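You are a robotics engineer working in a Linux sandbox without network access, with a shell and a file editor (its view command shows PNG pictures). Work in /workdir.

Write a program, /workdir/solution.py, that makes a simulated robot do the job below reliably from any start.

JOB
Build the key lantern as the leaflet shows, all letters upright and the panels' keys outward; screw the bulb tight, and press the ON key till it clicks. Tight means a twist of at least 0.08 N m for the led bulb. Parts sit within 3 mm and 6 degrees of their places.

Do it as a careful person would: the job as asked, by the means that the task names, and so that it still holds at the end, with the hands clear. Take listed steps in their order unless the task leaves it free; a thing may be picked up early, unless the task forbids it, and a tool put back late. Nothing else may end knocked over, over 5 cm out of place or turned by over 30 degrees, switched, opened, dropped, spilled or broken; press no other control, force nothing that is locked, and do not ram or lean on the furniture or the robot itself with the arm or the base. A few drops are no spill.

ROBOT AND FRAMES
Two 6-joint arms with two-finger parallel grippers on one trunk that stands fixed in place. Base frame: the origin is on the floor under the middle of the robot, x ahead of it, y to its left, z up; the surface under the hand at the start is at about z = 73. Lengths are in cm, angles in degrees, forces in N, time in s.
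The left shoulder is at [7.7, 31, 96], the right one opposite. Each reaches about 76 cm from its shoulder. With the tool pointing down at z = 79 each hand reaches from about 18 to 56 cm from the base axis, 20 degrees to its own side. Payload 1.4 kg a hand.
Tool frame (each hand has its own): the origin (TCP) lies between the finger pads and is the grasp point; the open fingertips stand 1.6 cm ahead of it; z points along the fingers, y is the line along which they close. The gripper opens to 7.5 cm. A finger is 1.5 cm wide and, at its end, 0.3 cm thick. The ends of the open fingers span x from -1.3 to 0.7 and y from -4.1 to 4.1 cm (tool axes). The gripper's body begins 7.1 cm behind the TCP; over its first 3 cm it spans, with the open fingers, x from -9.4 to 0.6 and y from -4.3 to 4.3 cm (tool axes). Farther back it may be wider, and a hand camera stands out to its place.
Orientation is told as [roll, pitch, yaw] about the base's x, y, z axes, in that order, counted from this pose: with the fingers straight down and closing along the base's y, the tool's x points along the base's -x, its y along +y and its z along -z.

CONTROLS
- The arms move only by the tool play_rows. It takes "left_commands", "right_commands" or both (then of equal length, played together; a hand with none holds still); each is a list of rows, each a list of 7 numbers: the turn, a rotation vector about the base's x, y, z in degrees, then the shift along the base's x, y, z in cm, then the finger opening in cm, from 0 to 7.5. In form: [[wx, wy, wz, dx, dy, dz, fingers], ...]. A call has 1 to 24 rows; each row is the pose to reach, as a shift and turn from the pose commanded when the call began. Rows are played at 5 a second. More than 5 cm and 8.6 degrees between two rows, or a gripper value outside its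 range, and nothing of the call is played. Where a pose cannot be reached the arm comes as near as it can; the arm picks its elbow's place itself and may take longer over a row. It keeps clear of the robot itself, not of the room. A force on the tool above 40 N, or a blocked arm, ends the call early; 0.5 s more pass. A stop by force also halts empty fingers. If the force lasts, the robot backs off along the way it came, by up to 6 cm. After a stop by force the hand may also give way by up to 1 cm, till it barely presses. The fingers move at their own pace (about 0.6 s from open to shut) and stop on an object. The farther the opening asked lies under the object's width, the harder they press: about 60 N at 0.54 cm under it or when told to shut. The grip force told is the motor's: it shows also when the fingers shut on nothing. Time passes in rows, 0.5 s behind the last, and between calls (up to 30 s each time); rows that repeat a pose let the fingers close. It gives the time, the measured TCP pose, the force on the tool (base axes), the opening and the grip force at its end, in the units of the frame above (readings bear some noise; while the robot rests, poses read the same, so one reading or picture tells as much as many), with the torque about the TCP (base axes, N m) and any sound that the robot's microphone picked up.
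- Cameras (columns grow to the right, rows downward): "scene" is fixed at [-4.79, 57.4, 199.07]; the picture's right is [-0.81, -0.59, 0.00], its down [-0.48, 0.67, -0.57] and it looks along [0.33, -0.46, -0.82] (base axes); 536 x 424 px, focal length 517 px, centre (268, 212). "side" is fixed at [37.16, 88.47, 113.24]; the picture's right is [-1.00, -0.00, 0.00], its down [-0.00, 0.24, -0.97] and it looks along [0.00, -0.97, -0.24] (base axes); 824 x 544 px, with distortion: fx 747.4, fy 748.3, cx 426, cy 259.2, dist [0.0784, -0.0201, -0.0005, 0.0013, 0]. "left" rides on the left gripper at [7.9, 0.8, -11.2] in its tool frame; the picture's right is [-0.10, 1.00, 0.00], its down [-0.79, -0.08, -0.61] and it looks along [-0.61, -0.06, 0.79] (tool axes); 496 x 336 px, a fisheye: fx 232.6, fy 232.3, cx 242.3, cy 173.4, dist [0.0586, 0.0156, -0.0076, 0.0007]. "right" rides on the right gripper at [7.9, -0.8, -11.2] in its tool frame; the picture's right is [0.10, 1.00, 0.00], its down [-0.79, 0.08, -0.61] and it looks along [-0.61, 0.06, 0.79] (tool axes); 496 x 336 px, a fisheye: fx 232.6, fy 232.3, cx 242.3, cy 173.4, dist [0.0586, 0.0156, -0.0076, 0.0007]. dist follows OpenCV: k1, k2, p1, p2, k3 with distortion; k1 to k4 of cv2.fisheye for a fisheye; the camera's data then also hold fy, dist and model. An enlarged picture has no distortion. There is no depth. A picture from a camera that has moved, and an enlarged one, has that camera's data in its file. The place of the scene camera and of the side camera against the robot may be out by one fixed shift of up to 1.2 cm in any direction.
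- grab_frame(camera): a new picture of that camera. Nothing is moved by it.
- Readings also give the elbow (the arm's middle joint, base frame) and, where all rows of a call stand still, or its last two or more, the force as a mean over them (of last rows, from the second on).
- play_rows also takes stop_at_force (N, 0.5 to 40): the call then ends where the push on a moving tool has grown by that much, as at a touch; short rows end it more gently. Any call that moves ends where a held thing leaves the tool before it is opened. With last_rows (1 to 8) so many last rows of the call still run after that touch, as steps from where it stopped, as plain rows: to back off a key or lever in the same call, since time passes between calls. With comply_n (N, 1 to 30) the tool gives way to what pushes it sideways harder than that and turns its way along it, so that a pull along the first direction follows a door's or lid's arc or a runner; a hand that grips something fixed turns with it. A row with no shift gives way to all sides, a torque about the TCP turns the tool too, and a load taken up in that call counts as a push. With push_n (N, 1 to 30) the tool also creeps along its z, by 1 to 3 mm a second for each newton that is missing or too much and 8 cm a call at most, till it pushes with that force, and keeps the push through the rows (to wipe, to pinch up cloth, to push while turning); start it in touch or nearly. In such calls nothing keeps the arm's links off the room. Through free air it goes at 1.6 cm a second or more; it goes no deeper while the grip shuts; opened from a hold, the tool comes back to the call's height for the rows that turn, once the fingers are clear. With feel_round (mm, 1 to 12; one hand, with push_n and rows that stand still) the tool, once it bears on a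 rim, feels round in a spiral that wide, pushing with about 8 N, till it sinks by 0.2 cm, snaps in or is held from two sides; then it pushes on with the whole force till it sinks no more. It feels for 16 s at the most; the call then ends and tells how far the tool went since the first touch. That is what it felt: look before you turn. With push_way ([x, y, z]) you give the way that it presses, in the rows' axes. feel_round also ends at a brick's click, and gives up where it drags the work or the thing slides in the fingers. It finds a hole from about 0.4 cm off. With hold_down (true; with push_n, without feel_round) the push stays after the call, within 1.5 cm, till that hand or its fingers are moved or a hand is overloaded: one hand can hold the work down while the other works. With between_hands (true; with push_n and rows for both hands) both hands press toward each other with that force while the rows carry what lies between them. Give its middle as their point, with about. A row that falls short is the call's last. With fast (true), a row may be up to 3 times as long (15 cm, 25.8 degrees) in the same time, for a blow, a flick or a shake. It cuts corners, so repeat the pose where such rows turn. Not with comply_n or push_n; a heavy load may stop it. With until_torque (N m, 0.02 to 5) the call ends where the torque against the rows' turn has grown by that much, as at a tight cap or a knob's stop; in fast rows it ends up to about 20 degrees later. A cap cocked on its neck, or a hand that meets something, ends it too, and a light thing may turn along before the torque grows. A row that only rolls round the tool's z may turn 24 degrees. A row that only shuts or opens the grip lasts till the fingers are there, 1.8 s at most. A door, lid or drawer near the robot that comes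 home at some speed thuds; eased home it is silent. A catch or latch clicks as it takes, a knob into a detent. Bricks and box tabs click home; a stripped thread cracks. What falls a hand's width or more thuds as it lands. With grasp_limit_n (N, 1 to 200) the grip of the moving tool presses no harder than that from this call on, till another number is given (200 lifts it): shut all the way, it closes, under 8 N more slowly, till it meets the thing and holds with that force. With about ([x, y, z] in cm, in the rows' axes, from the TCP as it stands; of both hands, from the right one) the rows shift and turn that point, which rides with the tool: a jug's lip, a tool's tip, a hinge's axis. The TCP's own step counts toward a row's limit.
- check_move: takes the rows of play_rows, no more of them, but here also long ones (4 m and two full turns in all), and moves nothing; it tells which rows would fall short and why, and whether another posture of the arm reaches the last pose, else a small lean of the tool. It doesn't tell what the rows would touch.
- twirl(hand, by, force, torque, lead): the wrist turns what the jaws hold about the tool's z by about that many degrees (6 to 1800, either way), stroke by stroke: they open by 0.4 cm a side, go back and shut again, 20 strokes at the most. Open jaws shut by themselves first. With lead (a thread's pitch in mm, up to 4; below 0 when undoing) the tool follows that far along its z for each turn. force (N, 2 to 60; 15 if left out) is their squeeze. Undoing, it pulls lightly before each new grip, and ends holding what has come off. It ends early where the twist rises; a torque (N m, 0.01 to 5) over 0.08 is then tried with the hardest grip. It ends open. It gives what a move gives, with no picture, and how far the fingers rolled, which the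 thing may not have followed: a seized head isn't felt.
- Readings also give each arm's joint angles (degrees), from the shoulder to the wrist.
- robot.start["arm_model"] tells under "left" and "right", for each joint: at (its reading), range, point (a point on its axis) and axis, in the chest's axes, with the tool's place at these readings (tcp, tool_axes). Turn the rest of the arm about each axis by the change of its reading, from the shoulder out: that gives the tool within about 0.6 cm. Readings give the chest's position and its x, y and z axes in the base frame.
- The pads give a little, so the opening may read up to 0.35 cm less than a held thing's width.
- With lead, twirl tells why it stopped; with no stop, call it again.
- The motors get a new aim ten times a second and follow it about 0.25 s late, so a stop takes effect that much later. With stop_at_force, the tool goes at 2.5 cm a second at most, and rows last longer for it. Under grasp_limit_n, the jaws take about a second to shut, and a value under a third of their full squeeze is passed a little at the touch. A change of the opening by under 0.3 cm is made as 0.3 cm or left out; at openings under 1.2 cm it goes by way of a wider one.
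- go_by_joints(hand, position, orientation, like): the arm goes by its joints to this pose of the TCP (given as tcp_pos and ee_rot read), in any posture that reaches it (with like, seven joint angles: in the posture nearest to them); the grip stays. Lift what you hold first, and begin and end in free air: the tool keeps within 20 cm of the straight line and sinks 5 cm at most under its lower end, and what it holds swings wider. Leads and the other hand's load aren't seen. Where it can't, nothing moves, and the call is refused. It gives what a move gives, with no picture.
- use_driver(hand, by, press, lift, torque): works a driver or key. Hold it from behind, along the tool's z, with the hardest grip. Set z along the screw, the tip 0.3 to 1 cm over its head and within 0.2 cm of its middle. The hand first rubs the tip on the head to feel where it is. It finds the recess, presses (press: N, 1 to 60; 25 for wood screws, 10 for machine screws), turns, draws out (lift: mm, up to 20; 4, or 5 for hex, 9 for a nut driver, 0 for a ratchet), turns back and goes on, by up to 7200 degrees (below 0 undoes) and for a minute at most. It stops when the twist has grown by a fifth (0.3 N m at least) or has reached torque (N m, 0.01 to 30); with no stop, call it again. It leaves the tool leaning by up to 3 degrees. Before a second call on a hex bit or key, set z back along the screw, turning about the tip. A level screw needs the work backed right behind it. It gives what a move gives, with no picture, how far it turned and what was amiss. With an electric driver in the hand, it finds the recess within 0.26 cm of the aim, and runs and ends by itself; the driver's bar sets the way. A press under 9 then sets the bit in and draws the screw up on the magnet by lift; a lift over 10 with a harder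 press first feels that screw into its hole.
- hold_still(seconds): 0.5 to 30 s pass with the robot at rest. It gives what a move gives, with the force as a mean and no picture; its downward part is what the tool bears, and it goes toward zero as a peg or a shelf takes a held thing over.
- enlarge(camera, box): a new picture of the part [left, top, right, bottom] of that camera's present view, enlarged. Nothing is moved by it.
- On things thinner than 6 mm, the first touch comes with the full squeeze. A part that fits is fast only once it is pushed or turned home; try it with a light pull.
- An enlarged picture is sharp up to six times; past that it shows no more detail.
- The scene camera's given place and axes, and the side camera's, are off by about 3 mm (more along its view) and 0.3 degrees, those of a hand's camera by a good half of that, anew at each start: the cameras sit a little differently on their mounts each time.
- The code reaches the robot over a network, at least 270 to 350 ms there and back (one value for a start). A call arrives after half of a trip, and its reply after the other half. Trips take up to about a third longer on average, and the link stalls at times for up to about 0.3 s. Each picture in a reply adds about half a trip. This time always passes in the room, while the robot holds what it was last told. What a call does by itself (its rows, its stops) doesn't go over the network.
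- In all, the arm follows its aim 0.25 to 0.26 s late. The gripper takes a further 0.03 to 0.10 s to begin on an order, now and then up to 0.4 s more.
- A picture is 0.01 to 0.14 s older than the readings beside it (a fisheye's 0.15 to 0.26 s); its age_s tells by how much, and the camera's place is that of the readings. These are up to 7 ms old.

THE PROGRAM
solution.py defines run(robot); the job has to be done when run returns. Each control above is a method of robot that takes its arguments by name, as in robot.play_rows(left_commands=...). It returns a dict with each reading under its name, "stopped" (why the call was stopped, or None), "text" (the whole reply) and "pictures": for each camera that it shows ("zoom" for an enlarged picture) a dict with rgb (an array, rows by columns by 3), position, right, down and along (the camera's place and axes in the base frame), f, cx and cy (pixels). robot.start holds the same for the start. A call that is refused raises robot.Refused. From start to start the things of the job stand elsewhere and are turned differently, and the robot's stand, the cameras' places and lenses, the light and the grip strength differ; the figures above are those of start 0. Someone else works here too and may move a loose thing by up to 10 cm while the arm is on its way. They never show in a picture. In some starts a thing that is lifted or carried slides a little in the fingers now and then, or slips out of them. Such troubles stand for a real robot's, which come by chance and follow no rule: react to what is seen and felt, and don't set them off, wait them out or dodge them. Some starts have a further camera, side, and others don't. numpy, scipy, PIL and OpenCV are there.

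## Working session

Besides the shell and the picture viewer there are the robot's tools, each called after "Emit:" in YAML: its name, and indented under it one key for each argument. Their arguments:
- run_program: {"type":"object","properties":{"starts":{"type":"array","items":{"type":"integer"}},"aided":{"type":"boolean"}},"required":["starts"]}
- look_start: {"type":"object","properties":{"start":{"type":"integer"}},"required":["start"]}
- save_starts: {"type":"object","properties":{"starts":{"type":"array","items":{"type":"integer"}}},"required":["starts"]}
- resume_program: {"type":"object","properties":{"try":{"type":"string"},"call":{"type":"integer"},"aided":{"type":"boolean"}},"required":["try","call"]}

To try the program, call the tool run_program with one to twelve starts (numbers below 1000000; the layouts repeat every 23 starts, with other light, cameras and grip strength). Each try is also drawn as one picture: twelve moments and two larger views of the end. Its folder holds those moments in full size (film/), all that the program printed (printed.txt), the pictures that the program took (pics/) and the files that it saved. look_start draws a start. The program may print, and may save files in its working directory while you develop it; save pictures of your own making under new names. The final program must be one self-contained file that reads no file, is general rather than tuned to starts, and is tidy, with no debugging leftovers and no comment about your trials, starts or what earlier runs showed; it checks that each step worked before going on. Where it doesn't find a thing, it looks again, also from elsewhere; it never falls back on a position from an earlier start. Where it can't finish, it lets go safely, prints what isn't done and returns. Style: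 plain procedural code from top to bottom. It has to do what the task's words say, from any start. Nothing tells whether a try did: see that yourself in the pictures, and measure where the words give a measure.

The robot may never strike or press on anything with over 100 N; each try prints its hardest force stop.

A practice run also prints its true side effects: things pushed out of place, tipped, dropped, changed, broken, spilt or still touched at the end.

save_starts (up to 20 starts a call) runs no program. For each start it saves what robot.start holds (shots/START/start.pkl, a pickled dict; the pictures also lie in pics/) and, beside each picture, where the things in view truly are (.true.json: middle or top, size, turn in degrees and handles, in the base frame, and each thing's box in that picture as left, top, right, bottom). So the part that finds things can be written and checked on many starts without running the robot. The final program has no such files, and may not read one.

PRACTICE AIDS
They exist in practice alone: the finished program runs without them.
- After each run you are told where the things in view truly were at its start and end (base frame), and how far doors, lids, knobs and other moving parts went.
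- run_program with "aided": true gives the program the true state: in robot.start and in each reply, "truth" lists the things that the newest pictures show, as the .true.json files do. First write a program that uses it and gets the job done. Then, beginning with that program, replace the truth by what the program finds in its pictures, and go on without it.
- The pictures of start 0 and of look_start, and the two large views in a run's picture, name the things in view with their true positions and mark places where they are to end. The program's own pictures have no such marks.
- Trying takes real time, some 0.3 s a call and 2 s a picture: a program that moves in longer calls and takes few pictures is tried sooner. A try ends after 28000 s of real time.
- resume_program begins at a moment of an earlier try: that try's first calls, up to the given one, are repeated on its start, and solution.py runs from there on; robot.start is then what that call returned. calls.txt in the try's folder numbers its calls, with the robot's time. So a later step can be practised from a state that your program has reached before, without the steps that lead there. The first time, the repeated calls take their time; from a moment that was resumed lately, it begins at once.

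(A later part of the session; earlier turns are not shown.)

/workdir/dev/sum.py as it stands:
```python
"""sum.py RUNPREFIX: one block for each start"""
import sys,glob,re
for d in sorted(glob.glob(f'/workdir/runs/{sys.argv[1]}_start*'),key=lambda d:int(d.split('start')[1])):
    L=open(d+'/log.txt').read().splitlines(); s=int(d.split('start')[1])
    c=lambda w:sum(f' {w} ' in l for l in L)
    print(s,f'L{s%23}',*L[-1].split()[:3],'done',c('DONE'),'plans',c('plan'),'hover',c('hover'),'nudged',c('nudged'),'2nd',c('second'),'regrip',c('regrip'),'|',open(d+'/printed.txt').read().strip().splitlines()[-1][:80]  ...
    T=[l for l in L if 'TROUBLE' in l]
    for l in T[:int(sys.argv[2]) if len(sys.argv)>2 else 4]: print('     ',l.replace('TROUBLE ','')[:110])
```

Emit:
run_program:
  starts: [272,295,260,267,257,269,255,258,261,264,274,275]
  aided: true

```text
start 272: the program ran to its end; ended at 2331 s after 1157 calls; force stops 0; side effects: none; picture: runs/039_start272/film.png
truly, at the start (base frame, cm): lantern plinth middle [50.1, -12.6, 75.7], turned -2.0 degrees; frosted tube middle [55.1, 6.1, 77.9], turned -34.0 degrees; corner post middle [54.1, -34.9, 81.1], turned 96.0 degrees; corner post middle [54.6, -40.5, 81.1], turned 6.0 degrees; corner post middle [55.2, -46.1, 81.1], turned 96.0 degrees; corner post middle [55.7, -51.6, 81.1], turned -174.0 degrees; cream key panel middle [36.0, 18.0, 79.4], turned -90.0 degrees; red key panel middle [41.4, 18.0, 79.4], turned -90.0 degrees; cream key panel middle [52.2, 18.0, 79.4], turned -90.0 degrees; red key panel middle [46.8, 18.0, 79.4], turned -90.0 degrees; top frame middle [42.7, -33.5, 74.5], turned -30.0 degrees; lantern roof middle [44.2, -56.1, 75.5], turned -129.0 degrees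; led bulb middle [65.4, 19.3, 74.4], turned -140.0 degrees; red keycap middle [57.7, -55.4, 74.6], turned 161.0 degrees; post board middle [46.2, -44.1, 74.5], turned -84.0 degrees; panel board middle [44.8, 13.0, 74.9], turned -90.0 degrees
truly, at the end (base frame, cm): lantern plinth middle [39.9, -8.7, 75.7], turned 85.0 degrees; frosted tube middle [55.1, 6.1, 77.9], turned -34.0 degrees; corner post middle [54.1, -34.9, 81.1], turned 96.0 degrees; corner post middle [54.6, -40.5, 81.1], turned 6.0 degrees; corner post middle [55.2, -46.0, 81.1], turned 96.0 degrees; corner post middle [55.7, -51.6, 81.1], turned -174.0 degrees; cream key panel middle [36.0, 18.0, 79.4], turned -90.0 degrees; red key panel middle [41.4, 18.0, 79.4], turned -90.0 degrees; cream key panel middle [52.2, 18.0, 79.4], turned -90.0 degrees; red key panel middle [46.8, 18.0, 79.4], turned -90.0 degrees; top frame middle [42.7, -33.5, 74.5], turned -30.0 degrees; lantern roof middle [44.2, -56.1, 75.5], turned -129.0 degrees; led bulb middle [65.4, 19.3, 74.4], turned -140.0 degrees; red keycap middle [35.1, 7.5, 74.6], turned 143.0 degrees; post board middle [46.2, -44.1, 74.5], turned -84.0 degrees
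the keycap does not stay in its place
cpu 410 placed 0

start 295: the program ran to its end; ended at 821 s after 361 calls; force stops 0; side effects: none; picture: runs/039_start295/film.png
truly, at the start (base frame, cm): lantern plinth middle [50.1, -12.6, 75.7], turned -2.0 degrees; frosted tube middle [55.1, 6.1, 77.9], turned -34.0 degrees; corner post middle [54.1, -34.9, 81.1], turned 96.0 degrees; corner post middle [54.6, -40.5, 81.1], turned 6.0 degrees; corner post middle [55.2, -46.1, 81.1], turned 96.0 degrees; corner post middle [55.7, -51.6, 81.1], turned -174.0 degrees; cream key panel middle [36.0, 18.0, 79.4], turned -90.0 degrees; red key panel middle [41.4, 18.0, 79.4], turned -90.0 degrees; cream key panel middle [52.2, 18.0, 79.4], turned -90.0 degrees; red key panel middle [46.8, 18.0, 79.4], turned -90.0 degrees; top frame middle [42.7, -33.5, 74.5], turned -30.0 degrees; lantern roof middle [44.2, -56.1, 75.5], turned -129.0 degrees; led bulb middle [65.4, 19.3, 74.4], turned -140.0 degrees; red keycap middle [57.7, -55.4, 74.6], turned 161.0 degrees; post board middle [46.2, -44.1, 74.5], turned -84.0 degrees; panel board middle [44.8, 13.0, 74.9], turned -90.0 degrees
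truly, at the end (base frame, cm): lantern plinth middle [38.3, -7.3, 75.7], turned -87.0 degrees; frosted tube middle [55.1, 6.1, 77.9], turned -34.0 degrees; corner post middle [54.0, -34.9, 81.1], turned 96.0 degrees; corner post middle [54.6, -40.4, 81.1], turned 6.0 degrees; corner post middle [55.1, -46.0, 81.1], turned 96.0 degrees; corner post middle [55.7, -51.6, 81.1], turned -174.0 degrees; cream key panel middle [36.0, 18.0, 79.4], turned -90.0 degrees; red key panel middle [41.4, 18.0, 79.4], turned -90.0 degrees; cream key panel middle [52.2, 18.0, 79.4], turned -90.0 degrees; red key panel middle [46.8, 18.0, 79.4], turned -90.0 degrees; top frame middle [42.6, -33.5, 74.5], turned -30.0 degrees; lantern roof middle [43.4, -49.2, 75.5], turned -130.0 degrees; led bulb middle [65.4, 19.3, 74.4], turned -140.0 degrees; red keycap middle [31.4, -7.7, 77.4], turned -90.0 degrees; post board middle [46.2, -44.1, 74.5], turned -84.0 degrees
no way to bring the bulb to its place
cpu 129 placed 1

start 260: the program ran to its end; ended at 1966 s after 1047 calls; force stops 0; side effects: none; picture: runs/039_start260/film.png
truly, at the start (base frame, cm): lantern plinth middle [48.8, -5.9, 75.7], turned -76.0 degrees; frosted tube middle [47.6, 17.8, 77.9], turned -85.0 degrees; corner post middle [54.3, -23.7, 81.1], turned 85.0 degrees; corner post middle [53.8, -29.3, 81.1], turned -5.0 degrees; corner post middle [53.3, -34.8, 81.1], turned 85.0 degrees; corner post middle [52.8, -40.4, 81.1], turned 175.0 degrees; cream key panel middle [39.3, 36.6, 79.4], turned -100.0 degrees; red key panel middle [44.6, 35.7, 79.4], turned -100.0 degrees; cream key panel middle [55.3, 33.8, 79.4], turned -100.0 degrees; red key panel middle [50.0, 34.8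, 79.4], turned -100.0 degrees; top frame middle [41.4, -28.8, 74.5], turned 88.0 degrees; lantern roof middle [37.1, -42.1, 75.5], turned -35.0 degrees; led bulb middle [60.1, 16.7, 74.4], turned -86.0 degrees; red keycap middle [58.4, -22.4, 74.2], turned -54.0 degrees; panel board middle [47.1, 30.2, 74.9], turned -100.0 degrees; post board middle [44.9, -31.3, 74.5], turned -95.0 degrees
truly, at the end (base frame, cm): lantern plinth middle [37.9, -5.1, 75.7], turned 3.0 degrees; frosted tube middle [47.6, 17.8, 77.9], turned -85.0 degrees; corner post middle [54.1, -23.5, 81.1], turned 85.0 degrees; corner post middle [53.7, -29.1, 81.1], turned -5.0 degrees; corner post middle [53.2, -34.7, 81.1], turned 85.0 degrees; corner post middle [52.8, -40.3, 81.1], turned 175.0 degrees; cream key panel middle [39.3, 36.6, 79.4], turned -100.0 degrees; red key panel middle [44.6, 35.7, 79.4], turned -100.0 degrees; cream key panel middle [55.3, 33.8, 79.4], turned -100.0 degrees; red key panel middle [50.0, 34.8, 79.4], turned -100.0 degrees; top frame middle [41.3, -28.7, 74.5], turned 88.0 degrees; lantern roof middle [37.1, -42.1, 75.5], turned -34.0 degrees; led bulb middle [60.1, 16.7, 74.4], turned -86.0 degrees; red keycap middle [34.9, 8.0, 73.7], turned -111.0 degrees; post board middle [44.8, -31.2, 74.5], turned -95.0 degrees; panel board middle [47.1, 30.2, 74.9], turned -100.0 degrees
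the keycap is not as it was
cpu 369 placed 0

start 267: the program ran to its end; ended at 1437 s after 728 calls; force stops 0; side effects: none; picture: runs/039_start267/film.png
truly, at the start (base frame, cm): lantern plinth middle [48.7, -2.9, 75.7], turned 13.0 degrees; frosted tube middle [43.3, 17.3, 77.9], turned 105.0 degrees; corner post middle [53.5, -20.6, 81.1], turned 90.0 degrees; corner post middle [53.5, -26.2, 81.1], turned 0.0 degrees; corner post middle [53.5, -31.8, 81.1], turned 90.0 degrees; corner post middle [53.5, -37.4, 81.1], turned 180.0 degrees; cream key panel middle [35.8, 29.1, 79.4], turned -91.0 degrees; red key panel middle [41.2, 29.0, 79.4], turned -91.0 degrees; cream key panel middle [51.9, 28.7, 79.4], turned -91.0 degrees; red key panel middle [46.5, 28.8, 79.4], turned -91.0 degrees; top frame middle [35.2, -26.5, 74.5], turned 47.0 degrees; lantern roof middle [34.0, -42.8, 75.3], turned 91.0 degrees; led bulb middle [31.6, 18.0, 75.0], turned -161.0 degrees; red keycap middle [59.3, -20.5, 73.9], turned 96.0 degrees; panel board middle [44.4, 23.9, 74.9], turned -91.0 degrees; post board middle [44.8, -29.0, 74.5], turned -90.0 degrees
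truly, at the end (base frame, cm): lantern plinth middle [36.5, 1.1, 75.7], turned 9.0 degrees; frosted tube middle [36.3, 2.7, 80.2], turned 53.0 degrees; corner post middle [42.0, -1.5, 81.4], turned 100.0 degrees; corner post middle [32.1, -3.1, 81.4], turned 9.0 degrees; corner post middle [40.5, 8.4, 81.4], turned -171.0 degrees; corner post middle [30.6, 6.8, 81.3], turned -81.0 degrees; cream key panel middle [37.2, -2.8, 81.7], turned 9.0 degrees; red key panel middle [30.8, 1.8, 81.7], turned -81.0 degrees; cream key panel middle [35.5, 8.1, 81.7], turned -171.0 degrees; red key panel middle [41.7, 3.5, 81.7], turned 99.0 degrees; top frame middle [36.3, 2.6, 88.0], turned 99.0 degrees; lantern roof middle [36.4, 2.6, 89.6], turned -171.0 degrees; led bulb middle [36.3, 2.7, 79.9], turned 130.0 degrees; red keycap middle [37.6, -5.7, 77.4], turned 9.0 degrees; post board middle [44.8, -29.0, 74.5], turned -90.0 degrees; panel board middle [44.4, 23.9, 74.9], turned -91.0 degrees
cpu 156 placed 13

start 257: the program ran to its end; ended at 1141 s after 590 calls; force stops 0; side effects: none; picture: runs/039_start257/film.png
truly, at the start (base frame, cm): lantern plinth middle [49.7, 2.5, 75.7], turned -128.0 degrees; frosted tube middle [55.3, 23.6, 77.9], turned -146.0 degrees; corner post middle [53.5, -20.6, 81.1], turned 90.0 degrees; corner post middle [53.5, -26.2, 81.1], turned 0.0 degrees; corner post middle [53.5, -31.8, 81.1], turned 90.0 degrees; corner post middle [53.5, -37.4, 81.1], turned 180.0 degrees; cream key panel middle [36.0, 33.0, 79.4], turned -90.0 degrees; red key panel middle [41.4, 33.0, 79.4], turned -90.0 degrees; cream key panel middle [52.2, 33.0, 79.4], turned -90.0 degrees; red key panel middle [46.8, 33.0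, 79.4], turned -90.0 degrees; top frame middle [33.7, -18.7, 74.3], turned -20.0 degrees; lantern roof middle [31.0, -39.4, 75.3], turned 52.0 degrees; led bulb middle [30.7, 42.0, 74.4], turned 127.0 degrees; red keycap middle [57.2, -42.5, 74.0], turned -65.0 degrees; panel board middle [44.8, 28.0, 74.9], turned -90.0 degrees; post board middle [44.8, -29.0, 74.5], turned -90.0 degrees
truly, at the end (base frame, cm): lantern plinth middle [36.3, 4.6, 75.7], turned 175.0 degrees; frosted tube middle [36.1, 3.1, 80.2], turned -158.0 degrees; corner post middle [41.5, 7.6, 81.4], turned 175.0 degrees; corner post middle [30.7, -1.5, 81.3], turned -5.0 degrees; corner post middle [40.7, -2.4, 81.3], turned 85.0 degrees; corner post middle [31.5, 8.5, 81.4], turned -95.0 degrees; cream key panel middle [35.6, -2.4, 81.7], turned -5.0 degrees; red key panel middle [41.6, 2.6, 81.7], turned 85.0 degrees; cream key panel middle [36.6, 8.5, 81.7], turned 175.0 degrees; red key panel middle [30.6, 3.6, 81.7], turned -95.0 degrees; top frame middle [36.1, 3.1, 88.0], turned -5.0 degrees; lantern roof middle [36.0, 3.1, 89.6], turned 175.0 degrees; led bulb middle [36.1, 3.1, 79.9], turned -40.0 degrees; red keycap middle [36.8, 11.5, 77.4], turned 175.0 degrees; panel board middle [44.8, 28.0, 74.9], turned -90.0 degrees; post board middle [44.8, -29.0, 74.5], turned -90.0 degrees
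cpu 103 placed 13

start 269: the program ran to its end; ended at 1194 s after 593 calls; force stops 0; side effects: none; picture: runs/039_start269/film.png
truly, at the start (base frame, cm): lantern plinth middle [49.1, -5.2, 75.7], turned 175.0 degrees; frosted tube middle [42.6, 18.6, 77.9], turned 59.0 degrees; corner post middle [53.5, -25.6, 81.1], turned 90.0 degrees; corner post middle [53.5, -31.2, 81.1], turned 0.0 degrees; corner post middle [53.5, -36.8, 81.1], turned 90.0 degrees; corner post middle [53.5, -42.4, 81.1], turned 180.0 degrees; cream key panel middle [36.8, 29.2, 79.4], turned -94.0 degrees; red key panel middle [42.1, 28.9, 79.4], turned -94.0 degrees; cream key panel middle [52.9, 28.2, 79.4], turned -94.0 degrees; red key panel middle [47.5, 28.5, 79.4], turned -94.0 degrees; top frame middle [36.4, -22.8, 74.5], turned -95.0 degrees; lantern roof middle [33.8, -47.5, 75.4], turned 12.0 degrees; led bulb middle [56.5, 43.0, 74.4], turned -56.0 degrees; red keycap middle [52.8, -48.7, 73.9], turned -77.0 degrees; post board middle [44.8, -34.0, 74.5], turned -90.0 degrees; panel board middle [45.2, 23.7, 74.9], turned -94.0 degrees
truly, at the end (base frame, cm): lantern plinth middle [38.0, 1.7, 75.7], turned 176.0 degrees; frosted tube middle [37.9, 0.2, 80.2], turned -161.0 degrees; corner post middle [42.6, -5.2, 81.3], turned 84.0 degrees; corner post middle [32.6, -4.5, 81.3], turned -3.0 degrees; corner post middle [43.3, 4.8, 81.3], turned 176.0 degrees; corner post middle [33.3, 5.5, 81.3], turned -94.0 degrees; cream key panel middle [38.3, 5.6, 81.7], turned 176.0 degrees; red key panel middle [30.9, 17.7, 74.2], turned -93.0 degrees; cream key panel middle [52.9, 28.2, 79.4], turned -94.0 degrees; red key panel middle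 [47.5, 28.5, 79.4], turned -94.0 degrees; top frame middle [36.4, -22.8, 74.5], turned -95.0 degrees; lantern roof middle [33.8, -47.5, 75.4], turned 12.0 degrees; led bulb middle [37.9, 0.2, 79.9], turned -78.0 degrees; red keycap middle [38.5, 8.6, 77.4], turned 176.0 degrees; post board middle [44.8, -34.0, 74.5], turned -90.0 degrees; panel board middle [45.2, 23.7, 74.9], turned -94.0 degrees
no way to bring the panel 2 to its place
cpu 141 placed 8

start 255: the program ran to its end; ended at 1242 s after 647 calls; force stops 0; side effects: none; picture: runs/039_start255/film.png
truly, at the start (base frame, cm): lantern plinth middle [45.6, -2.5, 75.7], turned -110.0 degrees; frosted tube middle [55.8, 22.0, 77.9], turned -18.0 degrees; corner post middle [53.5, -20.6, 81.1], turned 90.0 degrees; corner post middle [53.5, -26.2, 81.1], turned 0.0 degrees; corner post middle [53.5, -31.8, 81.1], turned 90.0 degrees; corner post middle [53.5, -37.4, 81.1], turned 180.0 degrees; cream key panel middle [36.2, 34.1, 79.4], turned -95.0 degrees; red key panel middle [41.6, 33.6, 79.4], turned -95.0 degrees; cream key panel middle [52.3, 32.6, 79.4], turned -95.0 degrees; red key panel middle [46.9, 33.1, 79.4], turned -95.0 degrees; top frame middle [40.8, -23.8, 74.5], turned -90.0 degrees; lantern roof middle [31.7, -36.9, 75.4], turned -172.0 degrees; led bulb middle [25.4, 28.4, 74.4], turned 40.0 degrees; red keycap middle [58.2, -41.2, 73.9], turned -9.0 degrees; panel board middle [44.5, 28.3, 74.9], turned -95.0 degrees; post board middle [44.8, -29.0, 74.5], turned -90.0 degrees
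truly, at the end (base frame, cm): lantern plinth middle [35.1, 1.0, 75.7], turned -177.0 degrees; frosted tube middle [35.1, -0.5, 80.2], turned -24.0 degrees; corner post middle [39.8, 4.7, 81.3], turned -177.0 degrees; corner post middle [30.4, -5.8, 81.3], turned 4.0 degrees; corner post middle [40.4, -5.2, 81.3], turned 92.0 degrees; corner post middle [29.8, 4.2, 81.3], turned -87.0 degrees; cream key panel middle [34.8, 4.9, 81.7], turned -177.0 degrees; red key panel middle [40.6, -0.2, 81.7], turned 94.0 degrees; cream key panel middle [35.4, -6.0, 81.7], turned 3.0 degrees; top frame middle [35.1, -0.5, 88.0], turned 3.0 degrees; lantern roof middle [35.1, -0.5, 89.5], turned 3.0 degrees; led bulb middle [35.2, -0.6, 79.9], turned 35.0 degrees; red keycap middle [34.6, 7.9, 77.4], turned -177.0 degrees; panel board middle [44.5, 28.3, 74.9], turned -95.0 degrees; post board middle [44.8, -29.0, 74.5], turned -90.0 degrees
cpu 131 placed 13

start 258: the program ran to its end; ended at 1355 s after 704 calls; force stops 0; side effects: none; picture: runs/039_start258/film.png
truly, at the start (base frame, cm): lantern plinth middle [52.7, -10.7, 75.7], turned -149.0 degrees; frosted tube middle [64.3, 7.4, 77.2], turned 39.0 degrees; corner post middle [58.1, -34.0, 81.1], turned 86.0 degrees; corner post middle [57.6, -39.6, 81.1], turned -4.0 degrees; corner post middle [57.2, -45.2, 81.1], turned 86.0 degrees; corner post middle [56.8, -50.8, 81.1], turned 176.0 degrees; cream key panel middle [40.3, 24.4, 79.4], turned -96.0 degrees; red key panel middle [45.7, 23.8, 79.4], turned -96.0 degrees; cream key panel middle [56.4, 22.6, 79.4], turned -96.0 degrees; red key panel middle [51.1, 23.2, 79.4], turned -96.0 degrees; top frame middle [48.3, -34.9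, 74.5], turned -100.0 degrees; lantern roof middle [38.3, -52.0, 75.5], turned -32.0 degrees; led bulb middle [35.6, 5.2, 74.4], turned -68.0 degrees; red keycap middle [50.1, -52.0, 74.6], turned 7.0 degrees; post board middle [48.7, -41.7, 74.5], turned -94.0 degrees; panel board middle [48.5, 18.4, 74.9], turned -96.0 degrees
truly, at the end (base frame, cm): lantern plinth middle [41.3, -5.9, 75.7], turned -91.0 degrees; frosted tube middle [42.9, -5.9, 80.2], turned 2.0 degrees; corner post middle [47.8, -11.0, 81.3], turned 89.0 degrees; corner post middle [37.8, -10.8, 81.3], turned -1.0 degrees; corner post middle [48.1, -1.0, 81.3], turned 179.0 degrees; corner post middle [38.0, -0.8, 81.3], turned -91.0 degrees; cream key panel middle [48.4, -6.0, 81.7], turned 89.0 degrees; red key panel middle [42.8, -11.4, 81.7], turned -1.0 degrees; cream key panel middle [37.4, -5.7, 81.7], turned -91.0 degrees; red key panel middle [43.1, -0.4, 81.7], turned 179.0 degrees; top frame middle [42.9, -5.9, 88.0], turned -91.0 degrees; lantern roof middle [42.9, -5.8, 89.5], turned -1.0 degrees; led bulb middle [42.9, -5.9, 79.9], turned -126.0 degrees; red keycap middle [34.4, -5.7, 77.4], turned -91.0 degrees; post board middle [48.7, -41.7, 74.5], turned -94.0 degrees
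cpu 129 placed 13

start 261: the program ran to its end; ended at 1362 s after 691 calls; force stops 0; side effects: none; picture: runs/039_start261/film.png
truly, at the start (base frame, cm): lantern plinth middle [48.3, -6.5, 75.7], turned 145.0 degrees; frosted tube middle [62.4, 12.7, 77.9], turned 115.0 degrees; corner post middle [61.3, -31.2, 81.1], turned 78.0 degrees; corner post middle [60.1, -36.7, 81.1], turned -12.0 degrees; corner post middle [58.9, -42.2, 81.1], turned 78.0 degrees; corner post middle [57.7, -47.6, 81.1], turned 168.0 degrees; cream key panel middle [41.9, 25.8, 79.4], turned -84.0 degrees; red key panel middle [47.2, 26.4, 79.4], turned -84.0 degrees; cream key panel middle [58.0, 27.4, 79.4], turned -84.0 degrees; red key panel middle [52.6, 26.9, 79.4], turned -84.0 degrees; top frame middle [45.5, -27.8, 74.5], turned 21.0 degrees; lantern roof middle [38.6, -41.2, 75.5], turned 174.0 degrees; led bulb middle [41.8, 16.9, 75.3], turned -147.0 degrees; red keycap middle [46.6, -44.6, 74.6], turned -135.0 degrees; post board middle [51.0, -37.6, 74.5], turned -102.0 degrees; panel board middle [51.1, 21.7, 74.9], turned -84.0 degrees
truly, at the end (base frame, cm): lantern plinth middle [42.3, -3.8, 75.7], turned 5.0 degrees; frosted tube middle [42.2, -2.2, 80.2], turned 124.0 degrees; corner post middle [46.8, 3.2, 81.3], turned -176.0 degrees; corner post middle [37.6, -7.6, 81.4], turned 5.0 degrees; corner post middle [47.6, -6.8, 81.3], turned 94.0 degrees; corner post middle [36.8, 2.4, 81.4], turned -85.0 degrees; cream key panel middle [41.8, 3.3, 81.7], turned -176.0 degrees; red key panel middle [47.7, -1.8, 81.7], turned 94.0 degrees; cream key panel middle [42.6, -7.7, 81.7], turned 5.0 degrees; red key panel middle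 [36.7, -2.6, 81.7], turned -85.0 degrees; top frame middle [42.2, -2.2, 88.0], turned -176.0 degrees; lantern roof middle [42.2, -2.2, 89.6], turned -175.0 degrees; led bulb middle [42.2, -2.2, 79.9], turned 179.0 degrees; red keycap middle [42.9, -10.7, 77.4], turned 5.0 degrees; post board middle [51.0, -37.6, 74.5], turned -102.0 degrees
cpu 120 placed 13

start 264: the program ran to its end; ended at 1421 s after 735 calls; force stops 0; side effects: none; picture: runs/039_start264/film.png
truly, at the start (base frame, cm): lantern plinth middle [45.0, -8.8, 75.7], turned -117.0 degrees; frosted tube middle [53.7, 13.1, 77.9], turned -44.0 degrees; corner post middle [59.1, -30.2, 81.1], turned 92.0 degrees; corner post middle [59.3, -35.8, 81.1], turned 2.0 degrees; corner post middle [59.5, -41.4, 81.1], turned 92.0 degrees; corner post middle [59.7, -47.0, 81.1], turned -178.0 degrees; cream key panel middle [44.0, 25.1, 79.4], turned -97.0 degrees; red key panel middle [49.3, 24.5, 79.4], turned -97.0 degrees; cream key panel middle [60.1, 23.2, 79.4], turned -97.0 degrees; red key panel middle [54.7, 23.8, 79.4], turned -97.0 degrees; top frame middle [40.1, -30.4, 74.5], turned -124.0 degrees; lantern roof middle [36.4, -51.4, 75.2], turned -10.0 degrees; led bulb middle [42.5, 16.9, 75.6], turned 76.0 degrees; red keycap middle [50.6, -50.5, 74.6], turned -77.0 degrees; post board middle [50.7, -38.9, 74.5], turned -88.0 degrees
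truly, at the end (base frame, cm): lantern plinth middle [40.8, -2.1, 75.7], turned 86.0 degrees; frosted tube middle [39.2, -2.1, 80.2], turned -31.0 degrees; corner post middle [43.8, -7.3, 81.3], turned 86.0 degrees; corner post middle [33.8, -6.7, 81.3], turned -4.0 degrees; corner post middle [44.5, 2.7, 81.4], turned 176.0 degrees; corner post middle [34.5, 3.3, 81.3], turned -94.0 degrees; cream key panel middle [33.7, -1.6, 81.7], turned -94.0 degrees; red key panel middle [38.8, -7.5, 81.7], turned -4.0 degrees; cream key panel middle [44.7, -2.4, 81.7], turned 86.0 degrees; red key panel middle [39.5, 3.5, 81.7], turned 176.0 degrees; top frame middle [39.2, -2.0, 88.0], turned -94.0 degrees; lantern roof middle [39.2, -2.1, 89.6], turned -94.0 degrees; led bulb middle [39.2, -2.0, 79.9], turned -86.0 degrees; red keycap middle [47.7, -2.6, 77.4], turned 88.0 degrees; post board middle [50.7, -38.9, 74.5], turned -88.0 degrees
cpu 132 placed 13

start 274: the program ran to its end; ended at 1168 s after 584 calls; force stops 0; side effects: none; picture: runs/039_start274/film.png
truly, at the start (base frame, cm): lantern plinth middle [43.9, 4.9, 75.7], turned -87.0 degrees; frosted tube middle [33.9, 22.7, 77.9], turned 34.0 degrees; corner post middle [49.4, -18.6, 81.1], turned 90.0 degrees; corner post middle [49.4, -24.2, 81.1], turned 0.0 degrees; corner post middle [49.4, -29.8, 81.1], turned 90.0 degrees; corner post middle [49.5, -35.4, 81.1], turned -180.0 degrees; cream key panel middle [32.4, 35.7, 79.4], turned -97.0 degrees; red key panel middle [37.7, 35.0, 79.4], turned -97.0 degrees; cream key panel middle [48.5, 33.7, 79.4], turned -97.0 degrees; red key panel middle [43.1, 34.4, 79.4], turned -97.0 degrees; top frame middle [37.7,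 -16.1, 74.5], turned -148.0 degrees; lantern roof middle [28.2, -39.7, 75.5], turned 18.0 degrees; led bulb middle [49.8, 23.9, 75.3], turned -141.0 degrees; red keycap middle [47.8, -42.7, 73.7], turned 146.0 degrees; post board middle [40.7, -27.1, 74.5], turned -90.0 degrees; panel board middle [40.5, 29.7, 74.9], turned -97.0 degrees
truly, at the end (base frame, cm): lantern plinth middle [33.0, 6.4, 75.7], turned -94.0 degrees; corner post middle [39.9, 11.0, 81.3], turned 176.0 degrees; corner post middle [29.2, 1.6, 81.3], turned -4.0 degrees; corner post middle [39.2, 1.0, 81.3], turned 86.0 degrees; corner post middle [29.9, 11.6, 81.3], turned -94.0 degrees; cream key panel middle [40.1, 6.0, 81.7], turned 86.0 degrees; red key panel middle [34.9, 11.8, 81.7], turned 176.0 degrees; cream key panel middle [29.0, 6.7, 81.7], turned -94.0 degrees; red key panel middle [34.1, 0.8, 81.7], turned -4.0 degrees; top frame middle [34.5, 6.3, 88.0], turned -94.0 degrees; lantern roof middle [34.5, 6.3, 89.5], turned 176.0 degrees; led bulb middle [34.6, 6.3, 79.9], turned -160.0 degrees; red keycap middle [26.1, 6.8, 77.4], turned -96.0 degrees; panel board middle [40.5, 29.7, 74.9], turned -97.0 degrees; post board middle [40.7, -27.1, 74.5], turned -90.0 degrees
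cpu 104 placed 13

start 275: the program ran to its end; ended at 1469 s after 737 calls; force stops 0; side effects: none; picture: runs/039_start275/film.png
truly, at the start (base frame, cm): lantern plinth middle [50.0, -8.9, 75.7], turned 134.0 degrees; frosted tube middle [59.3, 8.7, 77.9], turned 65.0 degrees; corner post middle [60.8, -30.7, 81.1], turned 87.0 degrees; corner post middle [60.6, -36.3, 81.1], turned -3.0 degrees; corner post middle [60.3, -41.9, 81.1], turned 87.0 degrees; corner post middle [60.0, -47.4, 81.1], turned 177.0 degrees; cream key panel middle [44.2, 28.5, 79.4], turned -100.0 degrees; red key panel middle [49.5, 27.6, 79.4], turned -100.0 degrees; cream key panel middle [60.2, 25.6, 79.4], turned -100.0 degrees; red key panel middle [54.9, 26.6, 79.4], turned -100.0 degrees; top frame middle [49.8, -31.6, 74.5], turned -77.0 degrees; lantern roof middle [39.8, -48.6, 75.5], turned -146.0 degrees; led bulb middle [47.6, 15.8, 75.3], turned -165.0 degrees; red keycap middle [54.4, -43.0, 74.6], turned -106.0 degrees; panel board middle [52.0, 22.0, 74.9], turned -100.0 degrees; post board middle [51.7, -38.7, 74.5], turned -93.0 degrees
truly, at the end (base frame, cm): lantern plinth middle [44.3, -1.5, 75.7], turned -179.0 degrees; frosted tube middle [44.3, -3.1, 80.2], turned 51.0 degrees; corner post middle [49.4, -8.0, 81.3], turned 91.0 degrees; corner post middle [39.4, -8.2, 81.3], turned 1.0 degrees; corner post middle [49.2, 2.0, 81.3], turned -179.0 degrees; corner post middle [39.2, 1.8, 81.3], turned -89.0 degrees; cream key panel middle [53.6, -14.1, 74.4], turned 24.0 degrees; red key panel middle [49.5, 27.6, 79.4], turned -100.0 degrees; cream key panel middle [60.2, 25.6, 79.4], turned -100.0 degrees; red key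 panel middle [54.8, 26.6, 79.4], turned -100.0 degrees; top frame middle [49.8, -31.6, 74.5], turned -77.0 degrees; lantern roof middle [39.8, -48.6, 75.5], turned -146.0 degrees; led bulb middle [44.3, -3.1, 79.9], turned -169.0 degrees; red keycap middle [44.1, 5.4, 77.4], turned -179.0 degrees; post board middle [51.7, -38.7, 74.5], turned -93.0 degrees
cannot find the panel 1
cpu 135 placed 7
```

```bash
cd /workdir; python3 dev/sum.py 039 12; grep -vE " (refit|identify|wide|round|letters|rack) " runs/039_start272/log.txt | cut -c1-130 | head -90
```

```text
255 L2 412 c645 t=1233 done 15 plans 17 hover 14 nudged 4 2nd 6 regrip 0 | cpu 131 placed 13
       44 c81 t=173 plinth the right arm was stopped: stopped in row 14 (right hand): the held thing left the tool; 
257 L4 354 c588 t=1133 done 15 plans 15 hover 13 nudged 1 2nd 6 regrip 0 | cpu 103 placed 13
258 L5 420 c703 t=1348 done 15 plans 17 hover 16 nudged 4 2nd 8 regrip 2 | cpu 129 placed 13
      150 c274 t=556 tube the tube is not as it was
      257 c456 t=881 panel 1 the left arm was stopped: stopped in row 5 (left hand): the held thing left the tool; t
260 L7 688 c1046 t=1959 done 1 plans 44 hover 2 nudged 0 2nd 3 regrip 0 | cpu 369 placed 0
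       55 c96 t=186 keycap the right arm cannot reach
       66 c119 t=231 keycap the fingers missed the keycap
      180 c292 t=546 keycap the keycap does not stay in its place
      269 c422 t=787 keycap the keycap does not stay in its place
      356 c554 t=1033 keycap the keycap does not stay in its place
      447 c691 t=1294 keycap the keycap does not stay in its place
      536 c822 t=1537 keycap the keycap does not stay in its place
      628 c952 t=1776 keycap the keycap does not stay in its place
      688 c1046 t=1959 keycap the keycap is not as it was
261 L8 430 c690 t=1356 done 15 plans 14 hover 19 nudged 5 2nd 13 regrip 1 | cpu 120 placed 13
      121 c184 t=367 bulb the left arm cannot reach
264 L11 461 c734 t=1415 done 15 plans 17 hover 18 nudged 3 2nd 14 regrip 0 | cpu 132 placed 13
       42 c77 t=164 plinth the right arm was stopped: stopped in row 4 (right hand): the held thing left the tool; t
267 L14 445 c727 t=1431 done 15 plans 19 hover 13 nudged 2 2nd 5 regrip 0 | cpu 156 placed 13
       73 c144 t=295 keycap no clear way for the right arm
      126 c220 t=464 keycap the keycap is not as it was
269 L16 360 c592 t=1190 done 10 plans 15 hover 9 nudged 3 2nd 4 regrip 0 | cpu 141 placed 8
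       81 c144 t=295 keycap the keycap is not as it was
      326 c538 t=1070 panel 2 the left arm was stopped: stopped in row 9 (left hand): the held thing left the tool; 
      339 c564 t=1128 panel 2 no way to bring the panel 2 to its place
      342 c568 t=1138 panel 2 no way to bring the panel 2 to its place
      345 c572 t=1148 panel 2 no way to bring the panel 2 to its place
      348 c576 t=1157 panel 2 no way to bring the panel 2 to its place
      351 c580 t=1165 panel 2 no way to bring the panel 2 to its place
      354 c584 t=1173 panel 2 no way to bring the panel 2 to its place
      357 c588 t=1182 panel 2 no way to bring the panel 2 to its place
      360 c592 t=1190 panel 2 no way to bring the panel 2 to its place
272 L19 768 c1155 t=2319 done 1 plans 47 hover 0 nudged 0 2nd 0 regrip 0 | cpu 410 placed 0
       62 c105 t=214 keycap the fingers missed the keycap
      159 c251 t=514 keycap the keycap does not stay in its place
      252 c392 t=799 keycap the keycap does not stay in its place
      345 c537 t=1096 keycap the keycap does not stay in its place
      442 c685 t=1386 keycap the keycap does not stay in its place
      538 c825 t=1658 keycap the keycap does not stay in its place
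      574 c877 t=1769 keycap the keycap is not as it was
      676 c1023 t=2067 keycap the keycap does not stay in its place
      768 c1155 t=2319 keycap the keycap does not stay in its place
274 L21 366 c583 t=1162 done 15 plans 15 hover 13 nudged 1 2nd 6 regrip 0 | cpu 104 placed 13
      147 c272 t=568 tube the plinth is not as it was
275 L22 391 c736 t=1463 done 9 plans 11 hover 9 nudged 2 2nd 3 regrip 1 | cpu 135 placed 7
      288 c499 t=939 panel 1 the left arm was stopped: stopped in row 5 (left hand): the held thing left the tool; t
      323 c581 t=1121 panel 1 cannot find the panel 1
      357 c658 t=1288 panel 1 cannot find the panel 1
      391 c736 t=1463 panel 1 cannot find the panel 1
295 L19 222 c360 t=815 done 3 plans 10 hover 1 nudged 0 2nd 0 regrip 0 | cpu 129 placed 1
       57 c98 t=200 keycap the fingers missed the keycap
       64 c107 t=227 keycap the keycap is not as it was
       74 c128 t=275 keycap the fingers missed the keycap
      107 c176 t=381 keycap the roof has been moved
      135 c225 t=483 keycap the keycap is not as it was
      190 c296 t=613 bulb no way to bring the bulb to its place
      194 c304 t=636 bulb no way to bring the bulb to its place
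      198 c312 t=661 bulb no way to bring the bulb to its place
      202 c320 t=687 bulb no way to bring the bulb to its place
      206 c328 t=712 bulb no way to bring the bulb to its place
      210 c336 t=738 bulb no way to bring the bulb to its place
      214 c344 t=763 bulb no way to bring the bulb to its place
 35 c61 t=132 posts  [[0, 24, -12, 0], [0, 12, -24, -7], [12, 24, 0, 0], [24, 0, 0, -11]]
 40 c68 t=140 SURVEYED  
 41 c68 t=140 site  [  38.39   -8.66   84.91  238.53 1071.06]
 42 c68 t=140 plan plinth ('right', 6, 4, 0)
 47 c77 t=164 closed plinth [ 2.46 -0.03 -0.07  0.15 -0.02 -0.03  0.39]
 53 c91 t=185 DONE plinth 
 54 c91 t=185 plan keycap ('right', 171, 106, 35)
 61 c103 t=210 closed keycap [  0.     0.21   0.03  -0.22 -21.38   2.2   13.36]
 62 c105 t=214 TROUBLE keycap the fingers missed the keycap
 65 c111 t=230 plan keycap ('right', 323, 32, 36)
 71 c120 t=253 closed keycap [ 1.7  -0.3  -0.05 -0.04  0.04 -0.41 -0.39]
 73 c122 t=255 onward keycap inf
 74 c122 t=255 stopover keycap [ 35.78 -22.73  74.59 275.08]
 78 c135 t=280 left keycap [-14.46   9.73  -2.36 172.64  45.78   4.4 ]
 79 c135 t=280 plan keycap ('right', 300, 15, 2)
 85 c144 t=297 closed keycap [ 1.73 -0.05 -0.1   0.08 -0.02  0.09  0.09]
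 87 c146 t=298 onward keycap inf
 88 c146 t=298 stopover keycap [ 38.28 -51.12  75.46 291.58]
 93 c158 t=321 left keycap [ -41.85    4.9    -1.51 -161.85  -74.64   -0.78]
 94 c158 t=321 plan keycap ('right', 291, 16, 6)
100 c167 t=342 closed keycap [ 1.73 -0.14  0.01 -0.09  0.37 -0.01 -0.07]
102 c169 t=344 onward keycap inf
103 c169 t=344 stopover keycap [ 41.75 -48.53  75.23 284.44]
109 c181 t=371 left keycap [ -39.6     1.91   -1.51  -38.1  -175.     -1.54]
110 c181 t=371 plan keycap ('right', 296, 15, 5)
117 c189 t=386 closed keycap [ 1.73 -0.15 -0.07 -0.14  0.37 -0.36 -0.27]
119 c191 t=388 onward keycap inf
120 c191 t=388 stopover keycap [ 34.71   8.    75.53 278.53]
124 c204 t=420 left keycap [ 16.48  13.92  -1.43  43.82 173.12  -1.87]
125 c204 t=420 plan keycap ('left', 298, 15, 3)
131 c213 t=442 closed keycap [ 1.73 -0.06  0.08 -0.03 -0.26  0.09  0.17]
133 c215 t=443 onward keycap inf
134 c215 t=443 stopover keycap [ 42.51   3.17  75.31 269.76]
141 c228 t=472 left keycap [ 12.11   5.44  -1.31 -88.76 154.13  -1.78]
142 c228 t=472 plan keycap ('left', 283, 18, 11)
150 c237 t=492 closed keycap [ 1.73  0.03 -0.15 -0.01  0.29 -0.35  0.13]
152 c239 t=494 onward keycap inf
153 c239 t=494 stopover keycap [ 34.37   3.97  75.32 275.63]
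158 c251 t=514 left keycap [  12.22   13.72   -1.32 -166.05   65.21   -3.6 ]
159 c251 t=514 TROUBLE keycap the keycap does not stay in its place
162 c259 t=538 plan keycap ('left', 307, 15, 5)
168 c267 t=559 closed keycap [ 1.73 -0.1   0.09  0.16 -0.04 -0.19  0.29]
170 c269 t=561 onward keycap inf
171 c269 t=561 stopover keycap [ 34.33   6.94  75.32 287.76]
175 c279 t=578 left keycap [ 15.41  13.79  -1.43 152.74  94.22   0.43]
176 c279 t=578 plan keycap ('left', 289, 15, 4)
182 c288 t=597 closed keycap [ 1.73 -0.09  0.09 -0.    0.15 -0.48  0.02]
184 c290 t=599 onward keycap inf
185 c290 t=599 stopover keycap [ 43.85   4.41  75.56 274.59]
190 c300 t=618 left keycap [ 13.9    3.83  -1.35 173.21 -45.5    1.47]
191 c300 t=618 plan keycap ('left', 296, 15, 4)
198 c309 t=637 closed keycap [ 1.73 -0.08  0.23  0.08 -0.05 -0.15 -0.33]
200 c311 t=639 onward keycap inf
201 c311 t=639 stopover keycap [ 44.05   2.68  75.32 275.67]
205 c321 t=658 left keycap [ 11.93   3.79  -1.37 145.9  103.28   0.61]
206 c321 t=658 plan keycap ('left', 289, 17, 3)
213 c329 t=682 closed keycap [ 1.73 -0.13 -0.03 -0.12  0.22  0.11 -0.15]
215 c331 t=684 onward keycap inf
216 c331 t=684 stopover keycap [ 34.58   3.03  75.32 267.74]
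221 c345 t=716 left keycap [ 11.67  13.39  -1.4  158.16  84.15   3.06]
222 c345 t=716 plan keycap ('left', 290, 15, 3)
228 c356 t=736 closed keycap [ 1.73  0.18 -0.18  0.08  0.49  0.15 -0.16]
230 c358 t=738 onward keycap inf
231 c358 t=738 stopover keycap [ 34.79   2.95  75.32 278.64]
236 c370 t=761 left keycap [ 11.56  13.25  -1.41  44.62 172.46  -0.56]
237 c370 t=761 plan keycap ('left', 299, 14, 2)
243 c380 t=780 closed keycap [ 1.73  0.11  0.02  0.05 -0.01 -0.1  -0.06]
245 c382 t=782 onward keycap inf
246 c382 t=782 stopover keycap [ 45.47   3.62  75.32 280.07]
251 c392 t=799 left keycap [ 13.07   2.45  -1.35 151.79  94.33   0.39]
252 c392 t=799 TROUBLE keycap the keycap does not stay in its place
255 c399 t=824 plan keycap ('right', 298, 19, 5)
263 c410 t=852 closed keycap [ 1.7  -0.   -0.51 -0.4   0.87  0.1  -0.2 ]
265 c412 t=854 onward keycap inf
266 c412 t=854 stopover keycap [ 33.4  -24.39  74.35 271.76]
270 c422 t=872 left keycap [-15.66  11.99  -2.32 102.65 141.53   4.41]
271 c422 t=872 plan keycap ('right', 299, 16, 7)
276 c434 t=892 closed keycap [ 1.73 -0.02 -0.27 -0.14  0.27 -0.05 -0.01]
278 c436 t=894 onward keycap inf
279 c436 t=894 stopover keycap [ 38.66 -48.63  75.49 278.35]
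285 c448 t=920 left keycap [ -39.87    4.49   -1.5   112.12 -140.62   -2.38]
286 c448 t=920 plan keycap ('right', 298, 17, 11)
292 c458 t=942 closed keycap [ 1.73 -0.1  -0.07  0.03  0.1   0.1   0.13]
294 c460 t=944 onward keycap inf
295 c460 t=944 stopover keycap [ 39.48 -21.91  74.59 283.1 ]
298 c471 t=962 left keycap [ -13.47    6.19   -2.33 -153.58   92.46   -5.02]
299 c471 t=962 plan keycap ('right', 292, 15, 3)
306 c479 t=979 closed keycap [ 1.73  0.04 -0.07  0.08 -0.18  0.12  0.16]
308 c481 t=981 onward keycap inf
309 c481 t=981 stopover keycap [ 38.75 -20.52  74.35 285.84]
```

```bash
cd /workdir; grep -l "left the tool" runs/03[2-9]*/texts.txt | wc -l; ls -d runs/03[2-9]* | wc -l; for f in $(grep -l "left the tool" runs/03[2-9]*/texts.txt); do d=$(dirname $f); echo $d $(grep -c "left the tool" $f) $(grep "left the tool" $d/log.txt | cut -c1-75); done; grep -B3 -A1 "left the tool" runs/039_start269/texts.txt | cut -c1-700; grep -vE " (refit|identify|wide|round|letters|rack) " runs/039_start269/log.txt | cut -c1-130 | tail -22
```

```text
11
68
runs/032_start117 1 205 c425 t=858 TROUBLE panel 1 the left arm was stopped: stopped in row 5 (
runs/033_start142 1
runs/037_start174 1 124 c256 t=502 TROUBLE tube the left arm was stopped: stopped in row 5 (lef
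runs/038_start232 2 295 c520 t=1000 TROUBLE post 4 the right arm was stopped: stopped in row 6 319 c569 t=1087 TROUBLE post 4 the right arm was stopped: stopped in row 7
runs/038_start248 1 156 c273 t=525 TROUBLE tube the left arm was stopped: stopped in row 8 (lef
runs/039_start255 1 44 c81 t=173 TROUBLE plinth the right arm was stopped: stopped in row 14 (
runs/039_start258 1 257 c456 t=881 TROUBLE panel 1 the left arm was stopped: stopped in row 5 (
runs/039_start260 1
runs/039_start264 1 42 c77 t=164 TROUBLE plinth the right arm was stopped: stopped in row 4 (r
runs/039_start269 1 326 c538 t=1070 TROUBLE panel 2 the left arm was stopped: stopped in row 9
runs/039_start275 1 288 c499 t=939 TROUBLE panel 1 the left arm was stopped: stopped in row 5 (
533 play_rows {'grasp_limit_n': 50} [4] t: 1061.8 | left_tcp_pos: [42.6, 28.94, 84.24] | left_ee_rot: [2.5, -23.1, -96.9] | left_force: [-0.9, 0.3, 0.9] | left_mean force: [0.13, 0.13, -0.05] | left_torque: [0.03, -0.02, 0.01] | left_gripper_width: 0.32 | left_grip_force: 51.9 | right_tcp_pos: [20.2, -47.64, 99.97] | right_ee_rot: [-2.5, -11.8, -50.4] | right_force: [0.3, 0.1, -0.8] | right_mean force: [0.45, -0.53, 0.22] | right_torque: [-0.02, -0.06, -0.04] | right_gripper_width: 7.49 | right_grip_force: 0.1 | left joints allow a turn about the tool's z of: [10.0, -230.0]
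534 play_rows {} [5] t: 1063.7 | left_tcp_pos: [42.55, 28.98, 88.28] | left_ee_rot: [2.7, -23.1, -97.0] | left_force: [0.0, 0.5, -2.8] | left_torque: [-0.04, 0.0, -0.03] | left_gripper_width: 0.32 | left_grip_force: 52.5 | right_tcp_pos: [20.2, -47.64, 99.96] | right_ee_rot: [-2.5, -11.8, -50.4] | right_force: [1.0, -0.7, -0.5] | right_torque: [0.0, -0.03, -0.01] | right_gripper_width: 7.49 | right_grip_force: 0.0 | left joints allow a turn about the tool's z of: [10.0, -230.0]
535 enlarge {'camera': 'left', 'box': [103.74376797671289, 0.0, 363.7437679767129, 260.0]} [] 1.45 times; it has an f, cx and cy of its own
536 play_rows {} [19] t: 1067.8 | left_tcp_pos: [37.57, 10.17, 102.09] | left_ee_rot: [4.8, -22.9, -98.6] | left_force: [-0.7, 0.7, -0.4] | left_torque: [-0.06, -0.03, -0.02] | left_gripper_width: 0.0 | left_grip_force: 38.0 | right_tcp_pos: [20.18, -47.63, 99.96] | right_ee_rot: [-2.5, -11.8, -50.4] | right_force: [1.5, 0.2, 0.4] | right_torque: [0.05, 0.01, -0.03] | right_gripper_width: 7.49 | right_grip_force: 0.0 | left joints allow a turn about the tool's z of: [50.0, -190.0] | heard: thud | stopped in row 9 (left hand): the held thing left the tool; the commanded pose is now the measured one
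537 go_by_joints {'hand': 'left', 'position': [37.58206656236637, 10.170783359245563, 102.09167383634518], 'orientation': [4.8098143435238825, -22.94199948556101, -98.58788133172104]} [] t: 1068.9 | left_tcp_pos: [37.49, 10.19, 102.03] | left_ee_rot: [4.6, -22.9, -98.5] | left_force: [-0.2, -0.6, -0.5] | left_torque: [-0.02, -0.01, -0.01] | left_gripper_width: 0.0 | left_grip_force: 37.8 | right_tcp_pos: [20.22, -47.62, 99.95] | right_ee_rot: [-2.4, -11.8, -50.3] | right_force: [0.3, 0.7, 0.6] | right_torque: [-0.02, -0.01, -0.02] | right_gripper_width: 7.49 | right_grip_force: 0.1
304 c508 t=1014 doubt panel 1 [ 0.03 -1.   -0.03]
307 c516 t=1028 hover panel 1 [ 0.07 -0.14 12.84 -0.09 -0.13 -0.06]
308 c517 t=1032 landed panel 1 [ 0.21  0.04 10.47 -0.03 -0.25  0.07]
310 c518 t=1032 seen panel 1 [ 0.3  -0.09 10.34 -0.2  -0.43  0.27]
311 c519 t=1035 sunk panel 1 [ 0.19 -0.2   7.39 -0.24 -0.12 -0.22]
312 c520 t=1038 sunk panel 1 [ 0.06 -0.08  4.55  0.05  0.07  0.16]
313 c521 t=1040 sunk panel 1 [-0.01 -0.    1.78 -0.08  0.06 -0.2 ]
314 c522 t=1042 sunk panel 1 [-0.01  0.05  0.11 -0.13 -0.04  0.07]
316 c526 t=1047 left panel 1 [ 0.01 -0.    0.02  0.16 -0.13 -0.32]
317 c526 t=1047 DONE panel 1 
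318 c526 t=1047 plan panel 2 ('left', 17, 9, 25)
323 c533 t=1062 closed panel 2 [ 0.32  0.13  0.02 -0.13 -0.22  0.12 -0.19]
325 c535 t=1064 onward panel 2 8.0
326 c538 t=1070 TROUBLE panel 2 the left arm was stopped: stopped in row 9 (left hand): the held thing left the tool; the commande
339 c564 t=1128 TROUBLE panel 2 no way to bring the panel 2 to its place
342 c568 t=1138 TROUBLE panel 2 no way to bring the panel 2 to its place
345 c572 t=1148 TROUBLE panel 2 no way to bring the panel 2 to its place
348 c576 t=1157 TROUBLE panel 2 no way to bring the panel 2 to its place
351 c580 t=1165 TROUBLE panel 2 no way to bring the panel 2 to its place
354 c584 t=1173 TROUBLE panel 2 no way to bring the panel 2 to its place
357 c588 t=1182 TROUBLE panel 2 no way to bring the panel 2 to its place
360 c592 t=1190 TROUBLE panel 2 no way to bring the panel 2 to its place
```

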